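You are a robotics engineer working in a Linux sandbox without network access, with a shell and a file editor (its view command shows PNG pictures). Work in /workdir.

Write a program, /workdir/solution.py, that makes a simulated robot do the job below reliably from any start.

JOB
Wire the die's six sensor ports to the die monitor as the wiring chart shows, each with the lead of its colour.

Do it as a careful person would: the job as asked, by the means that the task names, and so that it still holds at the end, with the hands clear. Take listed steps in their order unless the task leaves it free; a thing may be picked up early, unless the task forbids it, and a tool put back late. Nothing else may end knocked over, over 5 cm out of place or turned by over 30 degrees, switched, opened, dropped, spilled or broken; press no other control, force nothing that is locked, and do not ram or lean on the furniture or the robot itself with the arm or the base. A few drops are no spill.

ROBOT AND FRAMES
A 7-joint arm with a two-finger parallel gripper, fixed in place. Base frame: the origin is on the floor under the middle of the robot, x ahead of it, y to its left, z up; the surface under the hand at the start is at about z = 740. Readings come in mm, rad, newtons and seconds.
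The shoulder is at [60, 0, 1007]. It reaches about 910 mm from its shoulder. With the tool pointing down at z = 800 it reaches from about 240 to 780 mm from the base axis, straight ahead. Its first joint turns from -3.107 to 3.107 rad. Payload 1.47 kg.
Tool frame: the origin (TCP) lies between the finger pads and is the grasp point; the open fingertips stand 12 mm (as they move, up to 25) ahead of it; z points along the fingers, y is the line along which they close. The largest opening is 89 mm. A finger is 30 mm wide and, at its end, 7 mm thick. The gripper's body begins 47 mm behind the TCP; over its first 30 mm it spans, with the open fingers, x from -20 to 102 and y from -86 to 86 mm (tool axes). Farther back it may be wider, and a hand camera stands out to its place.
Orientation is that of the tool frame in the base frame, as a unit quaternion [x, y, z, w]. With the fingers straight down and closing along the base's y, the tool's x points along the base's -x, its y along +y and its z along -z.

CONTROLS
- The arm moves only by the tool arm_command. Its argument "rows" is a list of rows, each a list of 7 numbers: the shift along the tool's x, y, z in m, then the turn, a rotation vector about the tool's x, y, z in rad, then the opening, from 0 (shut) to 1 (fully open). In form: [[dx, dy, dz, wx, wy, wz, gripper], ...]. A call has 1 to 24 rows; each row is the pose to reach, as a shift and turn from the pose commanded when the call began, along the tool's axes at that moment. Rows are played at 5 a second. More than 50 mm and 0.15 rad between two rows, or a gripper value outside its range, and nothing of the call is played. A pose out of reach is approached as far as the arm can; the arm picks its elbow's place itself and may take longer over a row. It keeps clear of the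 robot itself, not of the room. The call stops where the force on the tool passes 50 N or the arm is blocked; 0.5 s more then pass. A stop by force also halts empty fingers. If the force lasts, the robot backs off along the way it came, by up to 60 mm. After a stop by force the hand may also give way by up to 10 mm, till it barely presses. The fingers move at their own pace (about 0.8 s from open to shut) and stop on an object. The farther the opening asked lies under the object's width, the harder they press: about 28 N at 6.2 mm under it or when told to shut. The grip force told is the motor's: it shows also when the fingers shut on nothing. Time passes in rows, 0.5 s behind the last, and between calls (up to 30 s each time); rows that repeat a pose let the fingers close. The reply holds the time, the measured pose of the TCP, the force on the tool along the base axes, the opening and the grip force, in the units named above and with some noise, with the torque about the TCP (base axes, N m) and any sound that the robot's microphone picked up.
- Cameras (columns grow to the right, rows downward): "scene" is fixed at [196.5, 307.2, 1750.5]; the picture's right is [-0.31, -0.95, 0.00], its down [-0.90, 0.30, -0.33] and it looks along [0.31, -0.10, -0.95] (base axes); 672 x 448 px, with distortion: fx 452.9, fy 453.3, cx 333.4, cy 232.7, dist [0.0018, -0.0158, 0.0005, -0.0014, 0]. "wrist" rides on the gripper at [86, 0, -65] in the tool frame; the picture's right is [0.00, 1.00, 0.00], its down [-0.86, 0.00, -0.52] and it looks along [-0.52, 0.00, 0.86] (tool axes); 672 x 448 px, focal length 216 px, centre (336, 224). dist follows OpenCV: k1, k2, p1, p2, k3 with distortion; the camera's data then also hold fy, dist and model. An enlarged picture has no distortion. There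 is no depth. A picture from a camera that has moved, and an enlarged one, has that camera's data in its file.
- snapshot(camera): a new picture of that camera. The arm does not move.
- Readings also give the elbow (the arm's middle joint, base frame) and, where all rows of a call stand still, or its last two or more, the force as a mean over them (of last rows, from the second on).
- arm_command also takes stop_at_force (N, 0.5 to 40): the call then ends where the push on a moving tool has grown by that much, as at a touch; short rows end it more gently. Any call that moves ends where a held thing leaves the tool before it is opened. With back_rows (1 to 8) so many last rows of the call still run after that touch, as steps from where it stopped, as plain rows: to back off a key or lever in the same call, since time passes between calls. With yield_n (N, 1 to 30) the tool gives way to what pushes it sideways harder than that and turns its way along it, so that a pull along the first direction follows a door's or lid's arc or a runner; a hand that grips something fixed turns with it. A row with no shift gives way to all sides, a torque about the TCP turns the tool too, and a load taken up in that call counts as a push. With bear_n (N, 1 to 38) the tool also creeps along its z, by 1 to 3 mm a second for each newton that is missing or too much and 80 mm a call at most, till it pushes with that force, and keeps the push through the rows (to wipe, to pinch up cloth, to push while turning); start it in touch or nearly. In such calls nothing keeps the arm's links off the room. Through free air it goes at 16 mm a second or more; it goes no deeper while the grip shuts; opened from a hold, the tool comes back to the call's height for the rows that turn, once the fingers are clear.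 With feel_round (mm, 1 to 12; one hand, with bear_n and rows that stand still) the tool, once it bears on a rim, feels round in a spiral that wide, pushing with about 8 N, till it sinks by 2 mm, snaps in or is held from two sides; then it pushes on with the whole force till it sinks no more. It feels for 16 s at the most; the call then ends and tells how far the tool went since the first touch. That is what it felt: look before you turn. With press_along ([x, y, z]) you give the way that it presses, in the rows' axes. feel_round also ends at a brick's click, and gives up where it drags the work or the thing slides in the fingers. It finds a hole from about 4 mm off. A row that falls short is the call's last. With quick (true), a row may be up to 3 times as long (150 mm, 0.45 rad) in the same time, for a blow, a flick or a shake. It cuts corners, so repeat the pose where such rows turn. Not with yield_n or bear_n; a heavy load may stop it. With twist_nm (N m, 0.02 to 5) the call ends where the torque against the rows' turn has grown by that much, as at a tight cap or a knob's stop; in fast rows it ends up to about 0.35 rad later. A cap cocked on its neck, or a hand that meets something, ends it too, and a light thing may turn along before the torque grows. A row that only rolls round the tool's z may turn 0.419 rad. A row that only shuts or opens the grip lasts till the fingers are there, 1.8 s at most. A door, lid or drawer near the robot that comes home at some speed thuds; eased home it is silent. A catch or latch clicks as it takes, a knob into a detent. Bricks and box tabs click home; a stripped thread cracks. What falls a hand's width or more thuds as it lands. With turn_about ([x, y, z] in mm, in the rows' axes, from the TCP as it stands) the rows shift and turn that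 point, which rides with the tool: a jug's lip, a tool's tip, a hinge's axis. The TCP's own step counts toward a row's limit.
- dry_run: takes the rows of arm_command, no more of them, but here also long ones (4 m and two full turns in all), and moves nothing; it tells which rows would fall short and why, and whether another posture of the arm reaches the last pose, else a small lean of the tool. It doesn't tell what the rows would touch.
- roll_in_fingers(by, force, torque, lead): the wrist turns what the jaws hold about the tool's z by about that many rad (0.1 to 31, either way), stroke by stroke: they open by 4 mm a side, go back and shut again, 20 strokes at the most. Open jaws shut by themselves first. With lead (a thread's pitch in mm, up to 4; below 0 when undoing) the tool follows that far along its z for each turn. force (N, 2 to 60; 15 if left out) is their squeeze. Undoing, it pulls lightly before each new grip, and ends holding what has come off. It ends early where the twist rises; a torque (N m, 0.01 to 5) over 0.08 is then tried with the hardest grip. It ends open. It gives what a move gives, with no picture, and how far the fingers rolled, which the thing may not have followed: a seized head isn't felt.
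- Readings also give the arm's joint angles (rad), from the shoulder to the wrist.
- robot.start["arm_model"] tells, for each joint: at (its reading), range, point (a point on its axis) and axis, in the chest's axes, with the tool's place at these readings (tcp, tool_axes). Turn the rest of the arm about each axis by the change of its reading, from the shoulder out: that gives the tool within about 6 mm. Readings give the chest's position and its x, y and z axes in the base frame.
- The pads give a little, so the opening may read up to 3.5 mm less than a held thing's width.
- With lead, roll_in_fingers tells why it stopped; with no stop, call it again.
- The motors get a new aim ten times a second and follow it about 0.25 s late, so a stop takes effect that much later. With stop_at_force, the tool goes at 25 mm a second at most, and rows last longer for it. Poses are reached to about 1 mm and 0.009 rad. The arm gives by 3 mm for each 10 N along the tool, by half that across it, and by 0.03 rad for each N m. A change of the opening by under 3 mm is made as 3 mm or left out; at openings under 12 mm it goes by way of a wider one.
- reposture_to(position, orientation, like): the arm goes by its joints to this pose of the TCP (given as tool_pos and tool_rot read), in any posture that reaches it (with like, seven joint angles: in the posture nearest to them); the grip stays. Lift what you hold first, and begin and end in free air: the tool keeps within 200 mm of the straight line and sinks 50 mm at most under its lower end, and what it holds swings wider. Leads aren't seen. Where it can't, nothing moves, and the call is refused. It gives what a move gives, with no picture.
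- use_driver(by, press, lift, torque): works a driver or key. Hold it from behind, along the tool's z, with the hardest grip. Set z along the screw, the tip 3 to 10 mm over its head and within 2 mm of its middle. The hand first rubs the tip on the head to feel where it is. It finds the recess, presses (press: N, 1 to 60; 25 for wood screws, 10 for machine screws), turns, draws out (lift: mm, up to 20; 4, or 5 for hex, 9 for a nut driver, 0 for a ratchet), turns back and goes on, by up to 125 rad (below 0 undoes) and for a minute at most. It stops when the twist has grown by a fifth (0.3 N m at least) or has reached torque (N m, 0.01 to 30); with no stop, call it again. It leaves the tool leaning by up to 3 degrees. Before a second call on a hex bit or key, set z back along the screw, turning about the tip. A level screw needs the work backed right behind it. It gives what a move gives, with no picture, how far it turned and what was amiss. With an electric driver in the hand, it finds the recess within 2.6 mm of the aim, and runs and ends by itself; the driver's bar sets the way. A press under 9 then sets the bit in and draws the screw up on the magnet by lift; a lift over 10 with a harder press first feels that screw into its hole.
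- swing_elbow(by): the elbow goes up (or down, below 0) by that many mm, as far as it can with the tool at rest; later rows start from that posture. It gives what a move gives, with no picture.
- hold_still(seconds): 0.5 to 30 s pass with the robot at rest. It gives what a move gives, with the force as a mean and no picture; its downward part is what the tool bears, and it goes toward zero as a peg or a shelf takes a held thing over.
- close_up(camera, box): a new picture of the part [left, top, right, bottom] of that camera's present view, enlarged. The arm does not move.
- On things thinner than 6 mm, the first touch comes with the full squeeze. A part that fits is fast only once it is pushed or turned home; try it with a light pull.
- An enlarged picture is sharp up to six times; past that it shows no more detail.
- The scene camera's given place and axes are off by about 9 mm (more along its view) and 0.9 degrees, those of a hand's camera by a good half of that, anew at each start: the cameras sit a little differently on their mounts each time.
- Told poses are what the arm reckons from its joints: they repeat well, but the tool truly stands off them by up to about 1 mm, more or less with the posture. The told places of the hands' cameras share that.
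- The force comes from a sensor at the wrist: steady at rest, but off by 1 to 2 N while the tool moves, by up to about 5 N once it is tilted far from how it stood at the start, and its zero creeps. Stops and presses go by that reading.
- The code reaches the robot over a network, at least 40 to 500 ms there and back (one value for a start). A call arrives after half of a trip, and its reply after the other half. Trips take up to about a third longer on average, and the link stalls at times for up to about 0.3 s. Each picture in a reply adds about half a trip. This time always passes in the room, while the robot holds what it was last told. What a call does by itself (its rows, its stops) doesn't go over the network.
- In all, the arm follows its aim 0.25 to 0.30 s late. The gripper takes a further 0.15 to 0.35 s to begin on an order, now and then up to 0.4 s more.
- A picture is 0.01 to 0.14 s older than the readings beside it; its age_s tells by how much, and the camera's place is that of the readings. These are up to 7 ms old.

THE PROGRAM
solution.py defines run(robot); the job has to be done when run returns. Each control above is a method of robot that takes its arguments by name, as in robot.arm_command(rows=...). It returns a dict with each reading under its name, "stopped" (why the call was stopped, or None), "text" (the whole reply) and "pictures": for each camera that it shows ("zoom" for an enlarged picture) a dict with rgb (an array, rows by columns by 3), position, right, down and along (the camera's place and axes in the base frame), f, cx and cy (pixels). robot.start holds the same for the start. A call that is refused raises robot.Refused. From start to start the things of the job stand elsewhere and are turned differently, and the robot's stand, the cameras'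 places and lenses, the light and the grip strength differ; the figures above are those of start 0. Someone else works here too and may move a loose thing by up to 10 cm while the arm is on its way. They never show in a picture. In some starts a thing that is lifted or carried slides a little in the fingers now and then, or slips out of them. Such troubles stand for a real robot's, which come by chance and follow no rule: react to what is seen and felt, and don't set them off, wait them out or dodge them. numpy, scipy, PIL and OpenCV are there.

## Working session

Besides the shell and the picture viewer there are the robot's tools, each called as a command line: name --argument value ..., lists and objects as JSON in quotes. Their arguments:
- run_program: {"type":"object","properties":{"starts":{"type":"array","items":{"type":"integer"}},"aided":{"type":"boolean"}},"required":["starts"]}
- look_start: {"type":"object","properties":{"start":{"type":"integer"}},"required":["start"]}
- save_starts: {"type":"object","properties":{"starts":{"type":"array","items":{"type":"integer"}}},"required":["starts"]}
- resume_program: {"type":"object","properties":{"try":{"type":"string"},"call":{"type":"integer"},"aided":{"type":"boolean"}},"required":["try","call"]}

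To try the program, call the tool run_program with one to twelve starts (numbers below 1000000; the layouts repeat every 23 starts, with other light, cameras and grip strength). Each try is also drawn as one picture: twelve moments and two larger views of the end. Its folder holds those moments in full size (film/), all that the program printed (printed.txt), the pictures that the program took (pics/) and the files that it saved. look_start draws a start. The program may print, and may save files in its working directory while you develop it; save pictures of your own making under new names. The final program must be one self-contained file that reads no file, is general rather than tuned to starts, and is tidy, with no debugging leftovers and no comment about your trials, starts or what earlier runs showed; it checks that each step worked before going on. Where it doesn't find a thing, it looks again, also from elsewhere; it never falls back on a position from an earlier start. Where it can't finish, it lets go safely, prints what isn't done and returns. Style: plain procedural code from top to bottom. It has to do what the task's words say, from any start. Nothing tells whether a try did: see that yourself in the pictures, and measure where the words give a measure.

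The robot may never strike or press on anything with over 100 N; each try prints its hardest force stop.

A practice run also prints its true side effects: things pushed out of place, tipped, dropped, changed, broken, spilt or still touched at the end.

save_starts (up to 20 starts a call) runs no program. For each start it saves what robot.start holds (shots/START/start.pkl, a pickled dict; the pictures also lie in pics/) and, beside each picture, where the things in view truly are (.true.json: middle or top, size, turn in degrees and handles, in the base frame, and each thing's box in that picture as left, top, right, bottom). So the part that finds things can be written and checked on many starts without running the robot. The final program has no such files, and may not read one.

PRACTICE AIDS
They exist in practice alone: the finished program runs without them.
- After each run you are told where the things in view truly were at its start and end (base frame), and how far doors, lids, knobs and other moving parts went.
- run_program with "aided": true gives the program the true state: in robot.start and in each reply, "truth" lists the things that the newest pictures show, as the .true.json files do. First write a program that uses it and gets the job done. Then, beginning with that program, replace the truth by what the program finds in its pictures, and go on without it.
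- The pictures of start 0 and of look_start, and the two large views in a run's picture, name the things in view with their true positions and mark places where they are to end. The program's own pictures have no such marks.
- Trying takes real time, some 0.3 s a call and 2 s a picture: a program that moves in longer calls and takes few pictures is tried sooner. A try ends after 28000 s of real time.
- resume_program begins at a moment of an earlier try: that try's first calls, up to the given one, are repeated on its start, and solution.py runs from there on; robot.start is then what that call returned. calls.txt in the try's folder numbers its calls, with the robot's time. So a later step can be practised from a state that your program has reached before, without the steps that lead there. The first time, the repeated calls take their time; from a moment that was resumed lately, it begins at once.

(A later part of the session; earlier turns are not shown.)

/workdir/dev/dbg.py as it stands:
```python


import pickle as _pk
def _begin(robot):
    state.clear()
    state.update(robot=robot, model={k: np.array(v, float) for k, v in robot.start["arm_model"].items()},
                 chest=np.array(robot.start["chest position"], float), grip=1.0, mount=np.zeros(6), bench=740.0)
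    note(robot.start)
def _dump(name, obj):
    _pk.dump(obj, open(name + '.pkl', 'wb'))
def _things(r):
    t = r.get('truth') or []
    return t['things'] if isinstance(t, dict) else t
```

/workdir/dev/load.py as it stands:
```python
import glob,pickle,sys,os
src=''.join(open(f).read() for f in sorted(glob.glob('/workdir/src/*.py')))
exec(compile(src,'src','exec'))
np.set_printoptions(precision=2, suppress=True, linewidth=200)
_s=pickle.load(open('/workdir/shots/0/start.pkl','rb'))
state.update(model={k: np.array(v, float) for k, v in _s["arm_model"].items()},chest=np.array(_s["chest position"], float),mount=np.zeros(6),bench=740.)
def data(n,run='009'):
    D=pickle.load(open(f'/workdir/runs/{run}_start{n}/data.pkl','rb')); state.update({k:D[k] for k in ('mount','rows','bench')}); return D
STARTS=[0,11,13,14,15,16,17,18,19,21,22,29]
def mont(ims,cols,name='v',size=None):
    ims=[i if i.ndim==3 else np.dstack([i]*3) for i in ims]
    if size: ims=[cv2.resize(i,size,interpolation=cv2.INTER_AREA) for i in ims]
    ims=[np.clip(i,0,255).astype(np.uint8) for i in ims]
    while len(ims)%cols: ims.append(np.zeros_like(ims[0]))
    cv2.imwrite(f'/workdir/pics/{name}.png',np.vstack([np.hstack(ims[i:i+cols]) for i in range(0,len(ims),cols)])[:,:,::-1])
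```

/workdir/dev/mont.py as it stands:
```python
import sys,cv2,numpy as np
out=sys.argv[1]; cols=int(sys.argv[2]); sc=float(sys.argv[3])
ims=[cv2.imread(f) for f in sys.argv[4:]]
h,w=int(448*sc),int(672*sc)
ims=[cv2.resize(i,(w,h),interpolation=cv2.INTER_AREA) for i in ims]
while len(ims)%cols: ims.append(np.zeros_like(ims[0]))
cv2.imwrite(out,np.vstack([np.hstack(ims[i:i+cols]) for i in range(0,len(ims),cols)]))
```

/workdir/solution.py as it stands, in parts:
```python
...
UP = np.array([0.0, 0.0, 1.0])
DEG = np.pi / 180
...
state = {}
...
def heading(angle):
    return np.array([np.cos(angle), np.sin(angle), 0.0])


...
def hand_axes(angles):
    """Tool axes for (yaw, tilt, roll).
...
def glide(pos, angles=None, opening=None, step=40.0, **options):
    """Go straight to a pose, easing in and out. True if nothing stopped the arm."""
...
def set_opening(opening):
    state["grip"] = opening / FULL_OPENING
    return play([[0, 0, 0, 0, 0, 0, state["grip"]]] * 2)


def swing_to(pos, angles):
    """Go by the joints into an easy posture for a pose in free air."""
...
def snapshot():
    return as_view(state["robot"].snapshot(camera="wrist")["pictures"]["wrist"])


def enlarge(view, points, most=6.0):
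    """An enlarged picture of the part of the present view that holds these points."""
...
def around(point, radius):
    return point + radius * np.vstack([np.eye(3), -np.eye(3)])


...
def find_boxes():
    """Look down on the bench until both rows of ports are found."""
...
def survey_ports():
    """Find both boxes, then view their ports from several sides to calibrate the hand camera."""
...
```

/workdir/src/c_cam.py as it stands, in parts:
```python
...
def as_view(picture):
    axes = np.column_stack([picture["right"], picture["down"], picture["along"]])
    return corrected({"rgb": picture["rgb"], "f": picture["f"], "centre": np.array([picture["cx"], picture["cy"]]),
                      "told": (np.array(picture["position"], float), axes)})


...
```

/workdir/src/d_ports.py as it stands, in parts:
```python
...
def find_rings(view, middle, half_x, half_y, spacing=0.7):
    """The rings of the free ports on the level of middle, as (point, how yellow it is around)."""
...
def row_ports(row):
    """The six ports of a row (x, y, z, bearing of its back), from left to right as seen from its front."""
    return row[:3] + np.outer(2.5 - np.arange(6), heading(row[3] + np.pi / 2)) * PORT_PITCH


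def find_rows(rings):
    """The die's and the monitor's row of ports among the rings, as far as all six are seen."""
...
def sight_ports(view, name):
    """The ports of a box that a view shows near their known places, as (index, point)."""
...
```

View /workdir/pics/v.png

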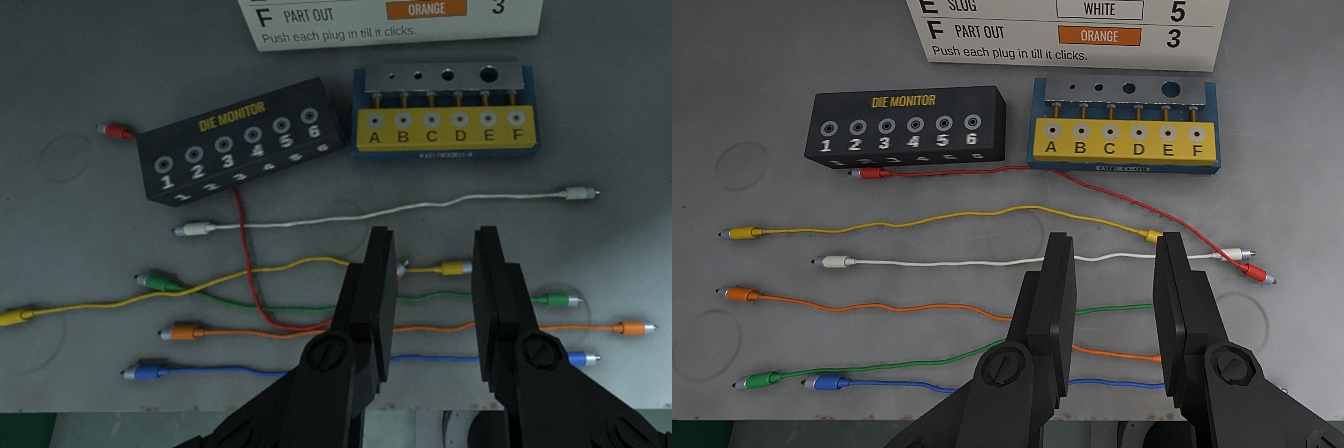

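```bash
cd /workdir; cat > dev/exp3.py <<'EOF'
def boxes(tag):
    old=state['rows0']; find_boxes(); print(tag,{k:(state['rows'][k]-old[k])*[1,1,1,57.3] for k in old})
    mid=state['rows0']['monitor'][:3]
    cv2.imwrite(tag+'.png',enlarge(snapshot(),around(mid-[20,-30,30],130),4)['rgb'][:,:,::-1])
def run(robot):
    np.set_printoptions(precision=1, suppress=True, linewidth=200)
    _begin(robot); survey_ports(); state['rows0']=dict(state['rows'])
    boxes('b0')
    for k in range(3):
        m=state['rows']['monitor']; h=heading(m[3]); l=heading(m[3]+np.pi/2)
        ang=np.array([m[3],45*DEG,0]); tip=m[:3]-39*h+100*l-28*UP; p=tip-hand_axes(ang)@[15,0,25]
        set_opening(0); swing_to(p-25*h+130*UP,ang); glide(p-25*h); glide(p+10*h,step=4,stop_at_force=3); print('touch',(state['pos']-p)@h)
        for j in range(2):
            ok=glide(state['pos']+15*h,step=3,stop_at_force=30); r=state['reply']; print(ok,r['tool_pos'],r['contact_force'],r.get('heard'))
        glide(state['pos']-25*h); glide(state['pos']+130*UP)
        boxes(f'b{k+1}')
EOF
cat src/[a-d]_*.py dev/dbg.py dev/exp3.py > solution.py
```

```text
(no output)
```

run_program --starts '[22,18,17]'

```text
start 22: the program ran to its end; ended at 89 s after 65 calls; force stops 0; side effects: none; picture: runs/011_start22/film.png
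truly, at the start (base frame, mm): yellow lead middle [546.0, 171.0, 743.0]; yellow plug middle [561.0, 442.0, 747.0], turned -6.0 degrees; yellow plug middle [526.0, -98.0, 747.0], turned 176.0 degrees; blue lead middle [436.0, 187.0, 743.0]; blue plug middle [451.0, 439.0, 747.0], turned 177.0 degrees; blue plug middle [421.0, -64.0, 747.0], turned -4.0 degrees; red lead middle [659.0, 136.0, 743.0]; red plug middle [714.0, 402.0, 747.0], turned 167.0 degrees; red plug middle [637.0, -134.0, 747.0], turned 0.0 degrees; green lead middle [499.0, 80.0, 743.0]; green plug middle [499.0, 332.0, 747.0], turned -1.0 degrees; green plug middle [499.0, -172.0, 747.0], turned -179.0 degrees; white lead middle [598.0, 185.0, 743.0]; white plug middle [623.0, 435.0, 747.0], turned -6.0 degrees; white plug middle [572.0, -65.0, 747.0], turned 175.0 degrees; orange lead middle [509.0, 20.0, 745.0]
truly, at the end (base frame, mm): yellow lead middle [546.0, 171.0, 743.0]; yellow plug middle [561.0, 442.0, 747.0], turned -6.0 degrees; yellow plug middle [526.0, -98.0, 747.0], turned 176.0 degrees; blue lead middle [436.0, 187.0, 743.0]; blue plug middle [451.0, 439.0, 747.0], turned 177.0 degrees; blue plug middle [421.0, -64.0, 747.0], turned -4.0 degrees; red lead middle [687.0, 137.0, 743.0]; red plug middle [742.0, 401.0, 748.0], turned -175.0 degrees; red plug middle [638.0, -128.0, 748.0], turned -2.0 degrees; green lead middle [499.0, 80.0, 743.0]; green plug middle [499.0, 332.0, 747.0], turned -1.0 degrees; green plug middle [499.0, -172.0, 747.0], turned -179.0 degrees; white lead middle [598.0, 185.0, 743.0]; white plug middle [623.0, 435.0, 747.0], turned -6.0 degrees; white plug middle [572.0, -65.0, 747.0], turned 175.0 degrees; orange lead middle [509.0, 20.0, 745.0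]
b0 {'die': array([-0.7, -0.5,  1.2,  0. ]), 'monitor': array([ 1.3, -0.8, -1.2, -0.1])}
touch -0.9625848285904215
True [663.8, 312.8, 769.4] [-6.8, 0.9, 1.1] None
True [679.6, 311.9, 770.2] [-5.6, 0.7, 1.4] None
b1 {'die': array([-0.7, -0.3,  1.2,  0. ]), 'monitor': array([12.6,  2.7, -1.2, -7.9])}
touch 2.5995528609342538
True [693.7, 322.2, 769.5] [-5.9, 0.6, 1.2] None
True [707.9, 321.7, 770.1] [-6.1, 1.4, 0.9] None
b2 {'die': array([-1. , -0.5,  1.2, -0. ]), 'monitor': array([ 24.1,   2. ,  -1.2, -17. ])}
touch 2.817467268309178
True [721.6, 327.7, 770.5] [-7.2, 1.3, 3.4] None
True [735.4, 324.9, 770.6] [-6.6, 2.4, 2.8] None
b3 {'die': array([-1.1, -0.2,  1.2,  0. ]), 'monitor': array([ 35.6,   0.4,  -1.2, -25.7])}

start 18: the program ran to its end; ended at 79 s after 65 calls; force stops 0; side effects: none; picture: runs/011_start18/film.png
truly, at the start (base frame, mm): yellow lead middle [419.0, 409.0, 744.0]; yellow plug middle [373.0, 676.0, 747.0], turned -173.0 degrees; yellow plug middle [444.0, 140.0, 747.0], turned 1.0 degrees; blue lead middle [325.0, 253.0, 743.0]; blue plug middle [319.0, 505.0, 747.0], turned -179.0 degrees; blue plug middle [331.0, 2.0, 747.0], turned 1.0 degrees; red lead middle [559.0, 368.0, 743.0]; red plug middle [616.0, 633.0, 747.0], turned -10.0 degrees; red plug middle [464.0, 117.0, 748.0], turned 151.0 degrees; green lead middle [395.0, 267.0, 743.0]; green plug middle [419.0, 514.0, 747.0], turned 166.0 degrees; green plug middle [396.0, 16.0, 747.0], turned -1.0 degrees; white lead middle [508.0, 229.0, 743.0]; white plug middle [483.0, 480.0, 747.0], turned 2.0 degrees; white plug middle [530.0, -21.0, 747.0], turned -177.0 degrees; orange lead middle [363.0, 200.0, 743.0]
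truly, at the end (base frame, mm): yellow lead middle [419.0, 409.0, 744.0]; yellow plug middle [373.0, 676.0, 747.0], turned -173.0 degrees; yellow plug middle [444.0, 140.0, 747.0], turned 0.0 degrees; blue lead middle [325.0, 253.0, 743.0]; blue plug middle [319.0, 505.0, 747.0], turned -179.0 degrees; blue plug middle [331.0, 2.0, 747.0], turned 1.0 degrees; red lead middle [555.0, 369.0, 744.0]; red plug middle [616.0, 633.0, 748.0], turned -10.0 degrees; red plug middle [457.0, 118.0, 748.0], turned 153.0 degrees; green lead middle [395.0, 267.0, 743.0]; green plug middle [419.0, 514.0, 747.0], turned 166.0 degrees; green plug middle [396.0, 16.0, 747.0], turned -1.0 degrees; white lead middle [506.0, 236.0, 744.0]; white plug middle [504.0, 487.0, 748.0], turned 177.0 degrees; white plug middle [517.0, -16.0, 748.0], turned -3.0 degrees; orange lead middle [363.0, 200.0, 743.0]
b0 {'die': array([-2.8, -0.3,  1.7,  0.1]), 'monitor': array([-11.1,  -0.5,  -1.7,  -0.5])}
touch -16.86011315916794
True [498.1, 498.1, 780.2] [0.5, -0.1, 0.2] None
True [512.5, 502.0, 780.5] [0.4, 0.0, 0.3] None
b1 {'die': array([-2.7, -0.3,  1.7,  0.1]), 'monitor': array([-10.9,  -0.6,  -1.7,  -0.5])}
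touch -19.215603578556298
True [495.4, 497.8, 781.0] [0.0, -0.1, 0.2] None
True [510.4, 502.2, 781.6] [0.2, 0.0, 0.0] None
b2 {'die': array([-2.5, -0.2,  1.7,  0.1]), 'monitor': array([-10.9,  -0.2,  -1.7,  -0.5])}
touch -24.881193738872547
True [488.9, 500.4, 779.7] [-2.0, -0.5, 4.9] None
True [504.8, 506.3, 781.3] [-0.3, 1.8, 6.7] None
b3 {'die': array([-2.6, -0.4,  1.7,  0.1]), 'monitor': array([-11. ,  -0.5,  -1.7,  -0.5])}

start 17: the program ran to its end; ended at 80 s after 63 calls; force stops 0; side effects: none; picture: runs/011_start17/film.png
truly, at the start (base frame, mm): yellow lead middle [472.0, 387.0, 743.0]; yellow plug middle [451.0, 658.0, 747.0], turned -176.0 degrees; yellow plug middle [488.0, 117.0, 747.0], turned -176.0 degrees; blue lead middle [354.0, 255.0, 743.0]; blue plug middle [348.0, 506.0, 747.0], turned -177.0 degrees; blue plug middle [357.0, 3.0, 747.0], turned 1.0 degrees; red lead middle [568.0, 312.0, 743.0]; red plug middle [611.0, 568.0, 748.0], turned -8.0 degrees; red plug middle [563.0, 46.0, 747.0], turned 176.0 degrees; green lead middle [463.0, 293.0, 744.0]; green plug middle [515.0, 536.0, 747.0], turned 160.0 degrees; green plug middle [449.0, 42.0, 747.0], turned -2.0 degrees; white lead middle [581.0, 398.0, 743.0]; white plug middle [642.0, 642.0, 747.0], turned 166.0 degrees; white plug middle [537.0, 150.0, 747.0], turned -7.0 degrees; orange lead middle [378.0, 352.0, 743.0]
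truly, at the end (base frame, mm): yellow lead middle [472.0, 387.0, 743.0]; yellow plug middle [451.0, 658.0, 747.0], turned -176.0 degrees; yellow plug middle [488.0, 117.0, 747.0], turned -176.0 degrees; blue lead middle [354.0, 255.0, 743.0]; blue plug middle [348.0, 506.0, 747.0], turned -177.0 degrees; blue plug middle [357.0, 3.0, 747.0], turned 1.0 degrees; red lead middle [590.0, 315.0, 743.0]; red plug middle [642.0, 579.0, 748.0], turned -4.0 degrees; red plug middle [563.0, 46.0, 748.0], turned 177.0 degrees; green lead middle [463.0, 293.0, 744.0]; green plug middle [515.0, 536.0, 747.0], turned 160.0 degrees; green plug middle [449.0, 42.0, 747.0], turned -2.0 degrees; white lead middle [604.0, 395.0, 744.0]; white plug middle [651.0, 640.0, 748.0], turned -177.0 degrees; white plug middle [537.0, 153.0, 748.0], turned -9.0 degrees; orange lead middle [378.0, 352.0, 743.0]
b0 {'die': array([-1.1,  0.2,  1.5,  0. ]), 'monitor': array([-0.6,  1.1, -1.5, -0.1])}
touch 1.8502520625016783
True [564.6, 512.1, 769.6] [-6.9, 0.7, 1.5] None
True [580.1, 514.5, 769.6] [-5.2, 3.3, -0.8] None
b1 {'die': array([-1.1,  0.2,  1.5,  0. ]), 'monitor': array([13.3,  4.7, -1.5, -6.4])}
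touch 3.0394497561988794
True [590.8, 520.9, 769.8] [-6.1, 1.6, 0.5] None
True [606.7, 521.2, 770.4] [-5.2, 2.5, 0.9] None
b2 {'die': array([-1.3,  0.3,  1.5,  0. ]), 'monitor': array([ 22.5,   3.9,  -1.5, -15.2])}
touch 4.844948167044515
True [619.0, 525.9, 770.8] [-6.5, 1.9, 1.7] None
True [632.6, 524.1, 770.8] [-6.5, 3.1, 0.9] None
b3 {'die': array([-1.1,  0.1,  1.5,  0. ]), 'monitor': array([ 33.4,   3. ,  -1.5, -23.5])}
```

```bash
cd /workdir; python3 dev/mont.py pics/v.png 4 .55 runs/011_start{22,18,17}/b?.png
```

```text
(no output)
```

View /workdir/pics/v.png

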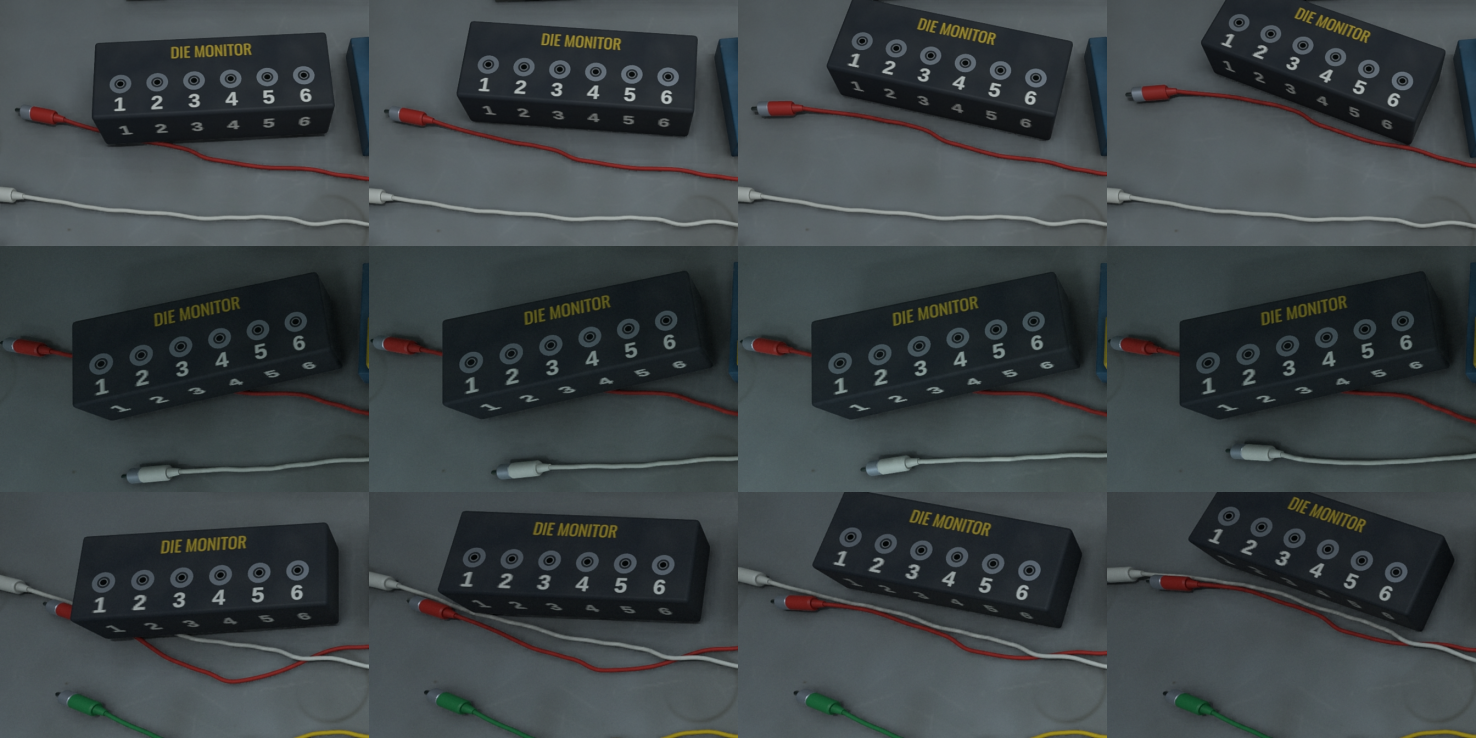

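```bash
cd /workdir/dev; cat >> load.py <<'EOF'
import json
def pic(run,name):
    f=f'/workdir/runs/{run}/pics/{name}'
    c=json.load(open(f+'.json')); c['rgb']=cv2.imread(f+'.png')[:,:,::-1].copy(); return as_view(c)
def zooms(run): return sorted(os.path.basename(f)[:-4] for f in glob.glob(f'/workdir/runs/{run}/pics/*_zoom.png'))
EOF
python3 -c "
from load import *
for n in (18,15):
    run=f'009_start{n}'; state['mount']=np.zeros(6); Z=zooms(run); print(Z[:10])
    V=[pic(run,z) for z in Z[:9]]
    rows={}
    for k,v in enumerate(V):
        rows={**find_rows(find_rings(v,np.array([650,250,790.]),260,450,1.0)),**rows}
        if len(rows)==2: break
    state['rows']=rows; print(rows); V=V[k+1:k+7]
    for v in V:
        for name in rows:
            s=sight_ports(v,name)
            if s: print(name,[(int(i),*np.round((p-row_ports(rows[name])[i])[:2],1).tolist()) for i,p in s])
    if n==18: mont([v['rgb'] for v in V],3,size=(448,298))
"
```

```text
['003_zoom', '004_zoom', '008_zoom', '012_zoom', '016_zoom', '020_zoom', '024_zoom', '027_zoom', '030_zoom', '031_zoom']
{'die': array([611.89, 157.51, 790.  ,   0.02]), 'monitor': array([599.54, 424.65, 790.  ,   0.24])}
die [(5, -0.6, 4.4), (4, -0.6, 2.8), (3, -0.5, 1.4), (2, -0.5, -0.0), (1, -0.4, -1.2), (0, -0.4, -2.3)]
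die [(5, -0.4, -3.1), (4, -0.4, -4.0), (3, -0.4, -4.8), (2, -0.4, -5.8), (1, -0.4, -6.7), (0, -0.4, -7.7)]
die [(5, 3.6, 2.8), (4, 3.6, 1.6), (3, 3.7, 0.5), (2, 3.7, -0.5), (1, 3.8, -1.4), (0, 3.9, -2.2)]
monitor [(5, -1.7, 0.0), (4, -1.7, -0.9), (3, -1.9, -1.6), (2, -2.0, -2.1), (1, -2.2, -2.6), (0, -2.5, -2.8)]
die [(5, 4.4, 8.1), (4, 4.1, 6.9), (2, 3.7, 4.7), (1, 3.5, 3.7), (0, 3.2, 2.8)]
monitor [(5, 2.2, 2.8), (4, 2.2, 2.5), (1, 1.2, 2.6)]
die [(5, 4.4, 7.8), (4, 4.2, 6.6), (2, 3.8, 4.4), (1, 3.7, 3.4), (0, 3.4, 2.5)]
monitor [(5, 2.5, 2.5), (4, 2.4, 2.1), (1, 1.4, 2.4)]
['003_zoom', '007_zoom', '010_zoom', '014_zoom', '017_zoom', '021_zoom', '024_zoom', '028_zoom', '031_zoom', '032_zoom']
{'die': array([687.75,   1.97, 790.  ,  -0.  ]), 'monitor': array([711.56, 287.15, 790.  ,   0.29])}
die [(0, 0.0, 1.5), (1, 0.1, 0.6), (2, 0.1, -0.2), (3, 0.2, -1.0), (4, 0.3, -1.8), (5, 0.3, -2.5)]
die [(0, -5.1, 3.8), (1, -5.1, 3.9), (2, -5.1, 4.0), (3, -5.2, 4.0), (4, -5.2, 4.0), (5, -5.3, 4.0)]
die [(0, -1.8, -3.6), (1, -1.8, -4.2), (2, -1.8, -4.7), (3, -1.7, -5.1), (4, -1.7, -5.6), (5, -1.7, -5.9)]
monitor [(5, 3.7, -5.5), (4, 3.4, -4.6), (3, 3.0, -3.8), (2, 2.6, -2.8), (1, 2.2, -1.9), (0, 1.9, -0.9)]
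monitor [(5, -1.8, 0.9), (4, -2.0, 1.3), (3, -2.2, 1.7), (2, -2.4, 2.2), (1, -2.6, 2.6), (0, -2.9, 2.9)]
die [(0, -1.7, -2.4), (1, -1.6, -3.0), (4, -1.3, -4.7), (5, -1.1, -5.3)]
monitor [(5, -1.5, -2.4), (4, -1.7, -1.9), (3, -1.8, -2.0), (1, -2.6, -0.4), (0, -2.9, 0.2)]
```

View /workdir/pics/v.png

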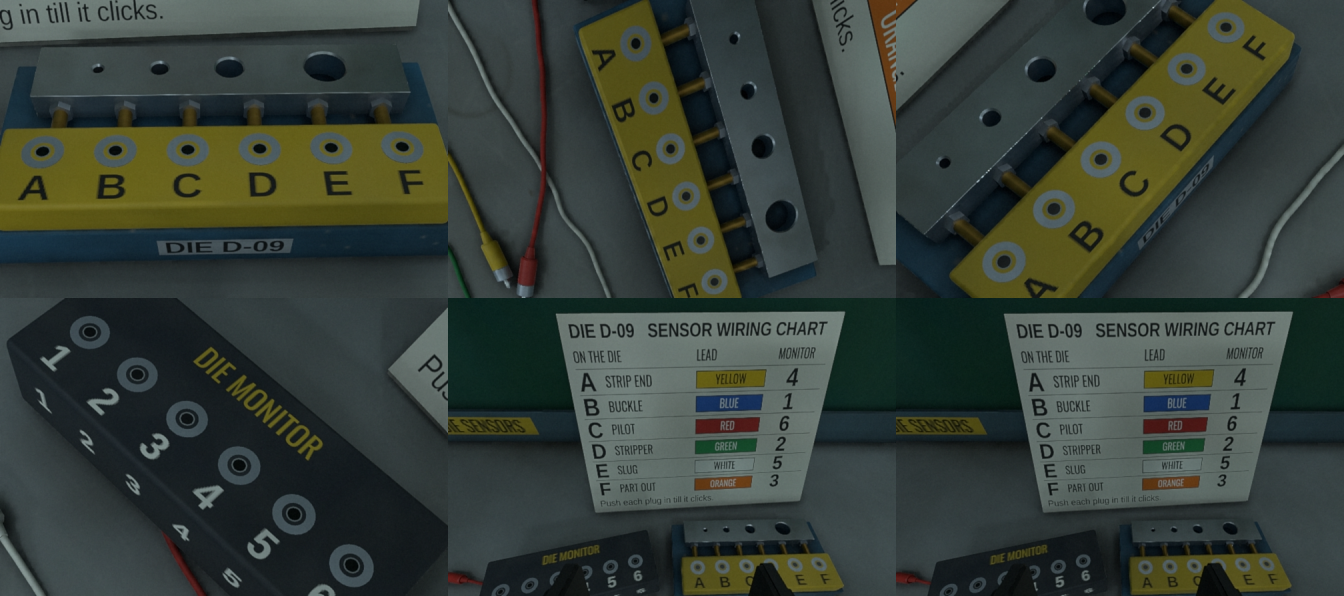

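```bash
cd /workdir && ls -la . src dev runs | head -120 && cat src/*.py
```

```text
.:
total 48
drwxr-xr-x  8 agent agent  4096 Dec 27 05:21 .
drwxr-xr-x 22 root  root   4096 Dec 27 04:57 ..
drwxr-xr-x  2 agent agent  4096 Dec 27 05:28 dev
drwxr-xr-x  2 agent agent  4096 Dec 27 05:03 pics
drwxr-xr-x 26 agent agent  4096 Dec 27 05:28 runs
drwxr-xr-x 30 agent agent  4096 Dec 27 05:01 shots
-rw-r--r--  1 agent agent 15905 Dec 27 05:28 solution.py
drwxr-xr-x  2 agent agent  4096 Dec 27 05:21 src
drwxr-xr-x  3 agent agent  4096 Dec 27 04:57 start0

dev:
total 52
drwxr-xr-x 2 agent agent 4096 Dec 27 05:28 .
drwxr-xr-x 8 agent agent 4096 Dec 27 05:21 ..
-rw-r--r-- 1 agent agent 3258 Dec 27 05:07 base.py
-rw-r--r-- 1 agent agent 1868 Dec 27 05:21 collect.py
-rw-r--r-- 1 agent agent  466 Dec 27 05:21 dbg.py
-rw-r--r-- 1 agent agent 5547 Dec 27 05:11 exp1.py
-rw-r--r-- 1 agent agent 1491 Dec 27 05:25 exp2.py
-rw-r--r-- 1 agent agent 1015 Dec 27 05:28 exp3.py
-rw-r--r-- 1 agent agent 1751 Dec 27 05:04 kin.py
-rw-r--r-- 1 agent agent 1319 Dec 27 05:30 load.py
-rw-r--r-- 1 agent agent  369 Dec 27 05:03 mont.py
-rw-r--r-- 1 agent agent 2635 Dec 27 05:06 rings.py

runs:
total 104
drwxr-xr-x 26 agent agent 4096 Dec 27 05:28 .
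drwxr-xr-x  8 agent agent 4096 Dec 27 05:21 ..
drwxr-xr-x  4 agent agent 4096 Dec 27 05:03 003_start0
drwxr-xr-x  4 agent agent 4096 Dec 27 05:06 004_start8
drwxr-xr-x  4 agent agent 4096 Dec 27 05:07 005_start8
drwxr-xr-x  4 agent agent 4096 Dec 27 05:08 006_start8
drwxr-xr-x  4 agent agent 4096 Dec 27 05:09 007_start8
drwxr-xr-x  4 agent agent 4096 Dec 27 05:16 008_start8
drwxr-xr-x  4 agent agent 4096 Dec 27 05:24 009_start0
drwxr-xr-x  4 agent agent 4096 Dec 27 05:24 009_start11
drwxr-xr-x  4 agent agent 4096 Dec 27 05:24 009_start13
drwxr-xr-x  4 agent agent 4096 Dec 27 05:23 009_start14
drwxr-xr-x  4 agent agent 4096 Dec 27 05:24 009_start15
drwxr-xr-x  4 agent agent 4096 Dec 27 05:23 009_start16
drwxr-xr-x  4 agent agent 4096 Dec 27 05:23 009_start17
drwxr-xr-x  4 agent agent 4096 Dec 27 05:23 009_start18
drwxr-xr-x  4 agent agent 4096 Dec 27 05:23 009_start19
drwxr-xr-x  4 agent agent 4096 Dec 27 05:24 009_start21
drwxr-xr-x  4 agent agent 4096 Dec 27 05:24 009_start22
drwxr-xr-x  4 agent agent 4096 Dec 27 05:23 009_start29
drwxr-xr-x  4 agent agent 4096 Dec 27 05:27 010_start18
drwxr-xr-x  4 agent agent 4096 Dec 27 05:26 010_start22
drwxr-xr-x  4 agent agent 4096 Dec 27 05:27 010_start6
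drwxr-xr-x  4 agent agent 4096 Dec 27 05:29 011_start17
drwxr-xr-x  4 agent agent 4096 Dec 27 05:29 011_start18
drwxr-xr-x  4 agent agent 4096 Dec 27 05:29 011_start22

src:
total 32
drwxr-xr-x 2 agent agent 4096 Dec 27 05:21 .
drwxr-xr-x 8 agent agent 4096 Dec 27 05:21 ..
-rw-r--r-- 1 agent agent  974 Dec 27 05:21 a_head.py
-rw-r--r-- 1 agent agent 5189 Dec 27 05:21 b_arm.py
-rw-r--r-- 1 agent agent 2604 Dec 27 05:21 c_cam.py
-rw-r--r-- 1 agent agent 5657 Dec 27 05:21 d_ports.py
"""Wire the die's sensor ports to the die monitor as the wiring chart shows.

Lengths are in mm and angles in rad, in the base frame unless said otherwise.
"""
import cv2
import numpy as np
from scipy import ndimage
from scipy.optimize import least_squares, linear_sum_assignment
from scipy.spatial.transform import Rotation

UP = np.array([0.0, 0.0, 1.0])
DEG = np.pi / 180

# The hand, in the tool frame.
FULL_OPENING = 89.0
CAMERA_MOUNT = np.array([86.0, 0.0, -64.5])
CAMERA_LEAN = 31.1 * DEG
FINGER_TIP, FINGER_HALF_WIDTH = 25.0, 15.0

# The ports.
PORT_PITCH, PORT_RADIUS, BOX_HEIGHT = 36.0, 11.0, 50.0

COLOURS = ("red", "orange", "yellow", "green", "blue", "white")

state = {}


def unit(v):
    v = np.asarray(v, float)
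    return v / max(np.linalg.norm(v), 1e-9)


def wrap(angle):
    return (angle + np.pi) % (2 * np.pi) - np.pi


def azimuth(v):
    return np.arctan2(v[1], v[0])


def heading(angle):
    return np.array([np.cos(angle), np.sin(angle), 0.0])


# ---------------------------------------------------------------- moving the arm

def hand_axes(angles):
    """Tool axes for (yaw, tilt, roll).

    Yaw is the bearing of the hand's camera side, tilt swings the fingers from
    straight down toward that side, and roll leans the hand sideways.
    """
    yaw, tilt, roll = angles
    return Rotation.from_euler("ZXY", [yaw, roll, -tilt]).as_matrix() * [1, -1, -1]


def hand_angles(axes):
    yaw, roll, tilt = Rotation.from_matrix(axes * [1, -1, -1]).as_euler("ZXY")
    return np.array([yaw, -tilt, roll])


def note(reply):
    """Keep the readings of a reply; the yaw is counted on without jumps."""
    state["reply"] = reply
    state["pos"] = np.array(reply["tool_pos"], float)
    state["axes"] = Rotation.from_quat(reply["tool_rot"]).as_matrix()
    angles = hand_angles(state["axes"])
    around = state.get("yaw_near", azimuth(state["pos"]))
    angles[0] = around + wrap(angles[0] - around)
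    state["angles"], state["yaw_near"] = angles, angles[0]
    return reply


def arm_frames(joints):
    """Tool position, tool axes, joint points and joint axes at these joint angles."""
    model = state["model"]
    turn, shift, points, axes = np.eye(3), state["chest"], [], []
    for at, point, axis, joint in zip(model["at"], model["point"], model["axis"], joints):
        points.append(turn @ point + shift)
        axes.append(turn @ axis)
        step = cv2.Rodrigues(unit(axis) * (joint - at))[0]
        shift = shift + turn @ (point - step @ point)
        turn = turn @ step
    return turn @ model["tcp"] + shift, turn @ np.transpose(model["tool_axes"]), np.array(points), np.array(axes)


def posture_for(pos, angles):
    """Joint angles, elbow up and clear of the joints' ends, that reach a pose; None if there are none."""
    low, high = np.transpose(state["model"]["range"]) + [[0.1], [-0.1]]
    low[3] = 0.62
    bearing = azimuth(pos - [60, 0, 0])
    easy = np.clip([bearing, 0.3, 0, 1.9, 0, 0.9 - max(angles[1], 0), bearing - angles[0]], low, high)
    goal, joints = hand_axes(angles), easy.copy()
    for step in range(60):
        at, axes, points, pivots = arm_frames(joints)
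        miss = np.r_[(pos - at) / 300, cv2.Rodrigues(goal @ axes.T)[0].ravel()]
        if step > 12 and np.linalg.norm(miss) < 0.003:
            return joints
        jacobian = np.hstack([np.cross(pivots, at - points) / 300, pivots]).T
        jacobian *= np.where((joints <= low) | (joints >= high), 0.3, 1.0)
        inverse = jacobian.T @ np.linalg.inv(jacobian @ jacobian.T + 0.002 * np.eye(6))
        change = inverse @ miss
        if step < 12:
            change += 0.2 * (np.eye(7) - inverse @ jacobian) @ (easy - joints)
        joints = np.clip(joints + change / max(1, np.abs(change).max() / 0.4), low, high)
    return None


def play(rows, **options):
    rows = [[float(v) for v in row] for row in rows]
    return note(state["robot"].arm_command(rows=rows, **options))


def glide(pos, angles=None, opening=None, step=40.0, **options):
    """Go straight to a pose, easing in and out. True if nothing stopped the arm."""
    pos = np.array(pos, float)
    angles = state["angles"].copy() if angles is None else np.array(angles, float)
    if opening is not None:
        state["grip"] = opening / FULL_OPENING
    while True:
        start, start_angles, axes = state["pos"], state["angles"], state["axes"]
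        size = max(np.linalg.norm(pos - start) / step, np.abs(angles - start_angles).sum() / 0.13)
        part = min(1.0, 17 / max(size, 1e-6))
        count = max(1, int(np.ceil(size * part * 1.3)))
        even = np.arange(1, count + 1) / count
        rows = []
        for share in part * (even - 0.3 * np.sin(2 * np.pi * even) / (2 * np.pi)):
            turn = axes.T @ hand_axes(start_angles + share * (angles - start_angles))
            rows.append([*(axes.T @ (pos - start) * share / 1000), *Rotation.from_matrix(turn).as_rotvec(),
                         state["grip"]])
        state["yaw_near"] = start_angles[0] + part * (angles[0] - start_angles[0]) / 2
        if play(rows + rows[-1:], **options)["stopped"]:
            return False
        if part == 1.0:
            return np.linalg.norm(state["pos"] - pos) < 12


def set_opening(opening):
    state["grip"] = opening / FULL_OPENING
    return play([[0, 0, 0, 0, 0, 0, state["grip"]]] * 2)


def swing_to(pos, angles):
    """Go by the joints into an easy posture for a pose in free air."""
    joints = posture_for(pos, angles)
    if joints is None:
        return False
    robot = state["robot"]
    try:
        reply = robot.reposture_to(position=[float(v) for v in pos], like=[float(v) for v in joints],
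                                   orientation=Rotation.from_matrix(hand_axes(angles)).as_quat().tolist())
    except robot.Refused:
        return False
    state["yaw_near"] = angles[0]
    note(reply)
    return np.linalg.norm(state["pos"] - pos) < 12


def viewing_pose(eye, yaw, lean):
    """The tool pose that puts the camera at eye, looking down and by lean toward yaw."""
    angles = np.array([yaw, CAMERA_LEAN + lean, 0.0])
    return np.asarray(eye, float) - hand_axes(angles) @ CAMERA_MOUNT, angles


# ---------------------------------------------------------------- pictures

def corrected(view, mount=None):
    """The view with the camera's place put right by the mount's error (shift, turn; camera axes)."""
    mount = state["mount"] if mount is None else mount
    eye, axes = view["told"]
    return dict(view, eye=eye + axes @ mount[:3], axes=axes @ cv2.Rodrigues(mount[3:6])[0])


def as_view(picture):
    axes = np.column_stack([picture["right"], picture["down"], picture["along"]])
    return corrected({"rgb": picture["rgb"], "f": picture["f"], "centre": np.array([picture["cx"], picture["cy"]]),
                      "told": (np.array(picture["position"], float), axes)})


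def project(view, points):
    local = (points - view["eye"]) @ view["axes"]
    return view["centre"] + view["f"] * local[..., :2] / np.maximum(local[..., 2:], 1.0)


def at_height(view, pixels, z):
    """Where the rays through these pixels meet the level z."""
    flat = (np.asarray(pixels, float) - view["centre"]) / view["f"]
    rays = flat @ view["axes"][:, :2].T + view["axes"][:, 2]
    return view["eye"] + rays * ((z - view["eye"][2]) / rays[..., 2:])


def sample(image, view, points):
    """An image of this view, read at a two-dimensional array of points."""
    pixels = (project(view, points) - 0.5).astype(np.float32)
    return cv2.remap(image, pixels[..., 0], pixels[..., 1], cv2.INTER_LINEAR)


def level_grid(middle, half_x, half_y, spacing):
    """Points on a level plane, laid out as the robot sees the bench: x upward, y to the left."""
    x = middle[0] + np.arange(half_x, -half_x, -spacing)[:, None]
    y = middle[1] + np.arange(half_y, -half_y, -spacing)[None, :]
    return np.stack(np.broadcast_arrays(x, y, middle[2]), axis=-1).astype(float)


def snapshot():
    return as_view(state["robot"].snapshot(camera="wrist")["pictures"]["wrist"])


def enlarge(view, points, most=6.0):
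    """An enlarged picture of the part of the present view that holds these points."""
    height, width = view["rgb"].shape[:2]
    size = np.array([width, height], float)
    pixels = np.clip(project(view, np.asarray(points, float).reshape(-1, 3)), 0, size)
    low, high = pixels.min(axis=0), pixels.max(axis=0)
    half = size / 2 * np.clip(((high - low) / size).max(), 1 / most, 1)
    middle = np.clip((low + high) / 2, half, size - half)
    box = [int(round(v)) for v in (*(middle - half), *(middle + half))]
    return as_view(state["robot"].close_up(camera="wrist", box=box)["pictures"]["zoom"])


def around(point, radius):
    return point + radius * np.vstack([np.eye(3), -np.eye(3)])


# ---------------------------------------------------------------- ports

def find_rings(view, middle, half_x, half_y, spacing=0.7):
    """The rings of the free ports on the level of middle, as (point, how yellow it is around)."""
    grid = level_grid(middle, half_x, half_y, spacing)
    top = sample(view["rgb"], view, grid).astype(np.float32)
    n = int((PORT_RADIUS + 4) / spacing)
    radius = np.hypot(*np.mgrid[-n:n + 1, -n:n + 1]) * spacing
    ring = np.clip((PORT_RADIUS - radius) / spacing + 0.5, 0, 1) * np.clip((radius - 6) / spacing + 0.5, 0, 1)
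    match = cv2.matchTemplate(top[..., 2], ring.astype(np.float32), cv2.TM_CCOEFF_NORMED)
    peaks = (match == ndimage.maximum_filter(match, n)) & (match > 0.68)
    rings = []
    for i, j in np.argwhere(peaks[1:-1, 1:-1]) + 1:
        fine = [0.5 * (a - c) / min(a - 2 * b + c, -1e-6) for a, b, c in (match[i - 1:i + 2, j], match[i, j - 1:j + 2])]
        red, _, blue = np.median(top[i:i + 2 * n + 1, j:j + 2 * n + 1][radius > PORT_RADIUS + 2], axis=0)
        rings.append((grid[i + n, j + n] - spacing * np.array([*fine, 0]), (red - blue) / (red + blue + 20)))
    return rings


def row_ports(row):
    """The six ports of a row (x, y, z, bearing of its back), from left to right as seen from its front."""
    return row[:3] + np.outer(2.5 - np.arange(6), heading(row[3] + np.pi / 2)) * PORT_PITCH


def find_rows(rings):
    """The die's and the monitor's row of ports among the rings, as far as all six are seen."""
    rows = {}
    for name, yellow in (("die", True), ("monitor", False)):
        points = np.array([point for point, tint in rings if (tint > 0.25) == yellow])
        for left in points:
            for right in points:
                span = left - right
                if span[1] > 0 and abs(np.linalg.norm(span) / (5 * PORT_PITCH) - 1) < 0.08:
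                    even = np.linspace(left, right, 6)
                    if np.linalg.norm(even[:, None] - points, axis=2).min(axis=1).max() < 3:
                        rows[name] = np.array([*(left + right) / 2, azimuth(span) - np.pi / 2])
    return rows


def sight_ports(view, name):
    """The ports of a box that a view shows near their known places, as (index, point)."""
    ports = row_ports(state["rows"][name])
    sightings = []
    for point, tint in find_rings(view, state["rows"][name][:3], 75, 135):
        misses = np.linalg.norm(ports - point, axis=1)
        if misses.min() < 0.45 * PORT_PITCH and (tint > 0.25) == (name == "die"):
            sightings.append((misses.argmin(), point))
    return sightings


def calibrate(views):
    """Fit the camera's mount and both rows to the ports seen from several sides. Gives the usual miss."""
    names = list(state["rows"])
    seen = []
    for view in views:
        for k, name in enumerate(names):
            sightings = sight_ports(view, name)
            if len(sightings) >= 2:
                seen.append((view, k, [i for i, _ in sightings], project(view, np.array([p for _, p in sightings]))))

    def misses(guess):
        parts = [guess[:3] * 0.03, guess[3:6] * 15]
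        for view, k, indices, pixels in seen:
            ports = row_ports(guess[6 + 4 * k:10 + 4 * k])[indices]
            scale = np.linalg.norm(ports - view["eye"], axis=1, keepdims=True) / view["f"]
            parts.append(((project(corrected(view, guess[:6]), ports) - pixels) * scale).ravel())
        return np.concatenate(parts)

    fit = least_squares(misses, np.concatenate([state["mount"], *state["rows"].values()]), loss="soft_l1",
                        f_scale=0.7, x_scale="jac")
    state["mount"] = fit.x[:6]
    state["rows"] = {name: fit.x[6 + 4 * k:10 + 4 * k] for k, name in enumerate(names)}
    state["bench"] = np.mean([row[2] for row in state["rows"].values()]) - BOX_HEIGHT
    return np.percentile(np.abs(fit.fun), 75) if len(seen) >= len(views) else np.inf


def row_corners(name):
    return np.vstack([around(port, 18) for port in row_ports(state["rows"][name])[[0, 5]]])


def find_boxes():
    """Look down on the bench until both rows of ports are found."""
    level = state["bench"] + BOX_HEIGHT
    for x, y, lean in ((430, 170, 15), (500, 300, 10), (500, 0, 10), (380, 170, 0)):
        if not swing_to(*viewing_pose([x, y, level + 400], 0, lean * DEG)):
            continue
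        whole, rows = snapshot(), {}
        for aside in (0, 200, -200):
            middle = np.array([x + 220, y + aside, level])
            view = enlarge(whole, around(middle, 200), 2.0)
            rows = {**find_rows(find_rings(view, middle, 260, 350, 1.0)), **rows}
            if len(rows) == 2:
                state["rows"] = rows
                return True
    return False


def survey_ports():
    """Find both boxes, then view their ports from several sides to calibrate the hand camera."""
    for _ in range(2):
        if not find_boxes():
            continue
        views = []
        for name, yaw, lean, back, height in (("die", 0, 30, 130, 190), ("die", 70, -15, 10, 260),
                                              ("die", -50, 15, 110, 220), ("monitor", 0, 30, 130, 190),
                                              ("monitor", -70, -15, 10, 260), ("monitor", 60, 15, 110, 220)):
            middle = state["rows"][name][:3]
            eye = middle - heading(yaw * DEG) * back - [40, 0, 0] + UP * height
            if swing_to(*viewing_pose(eye, yaw * DEG, lean * DEG)):
                views.append(enlarge(snapshot(), row_corners(name)))
        if len(views) >= 4:
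            calibrate(views)
            if calibrate([corrected(view) for view in views]) < 1.5:
                return True
    return False
```

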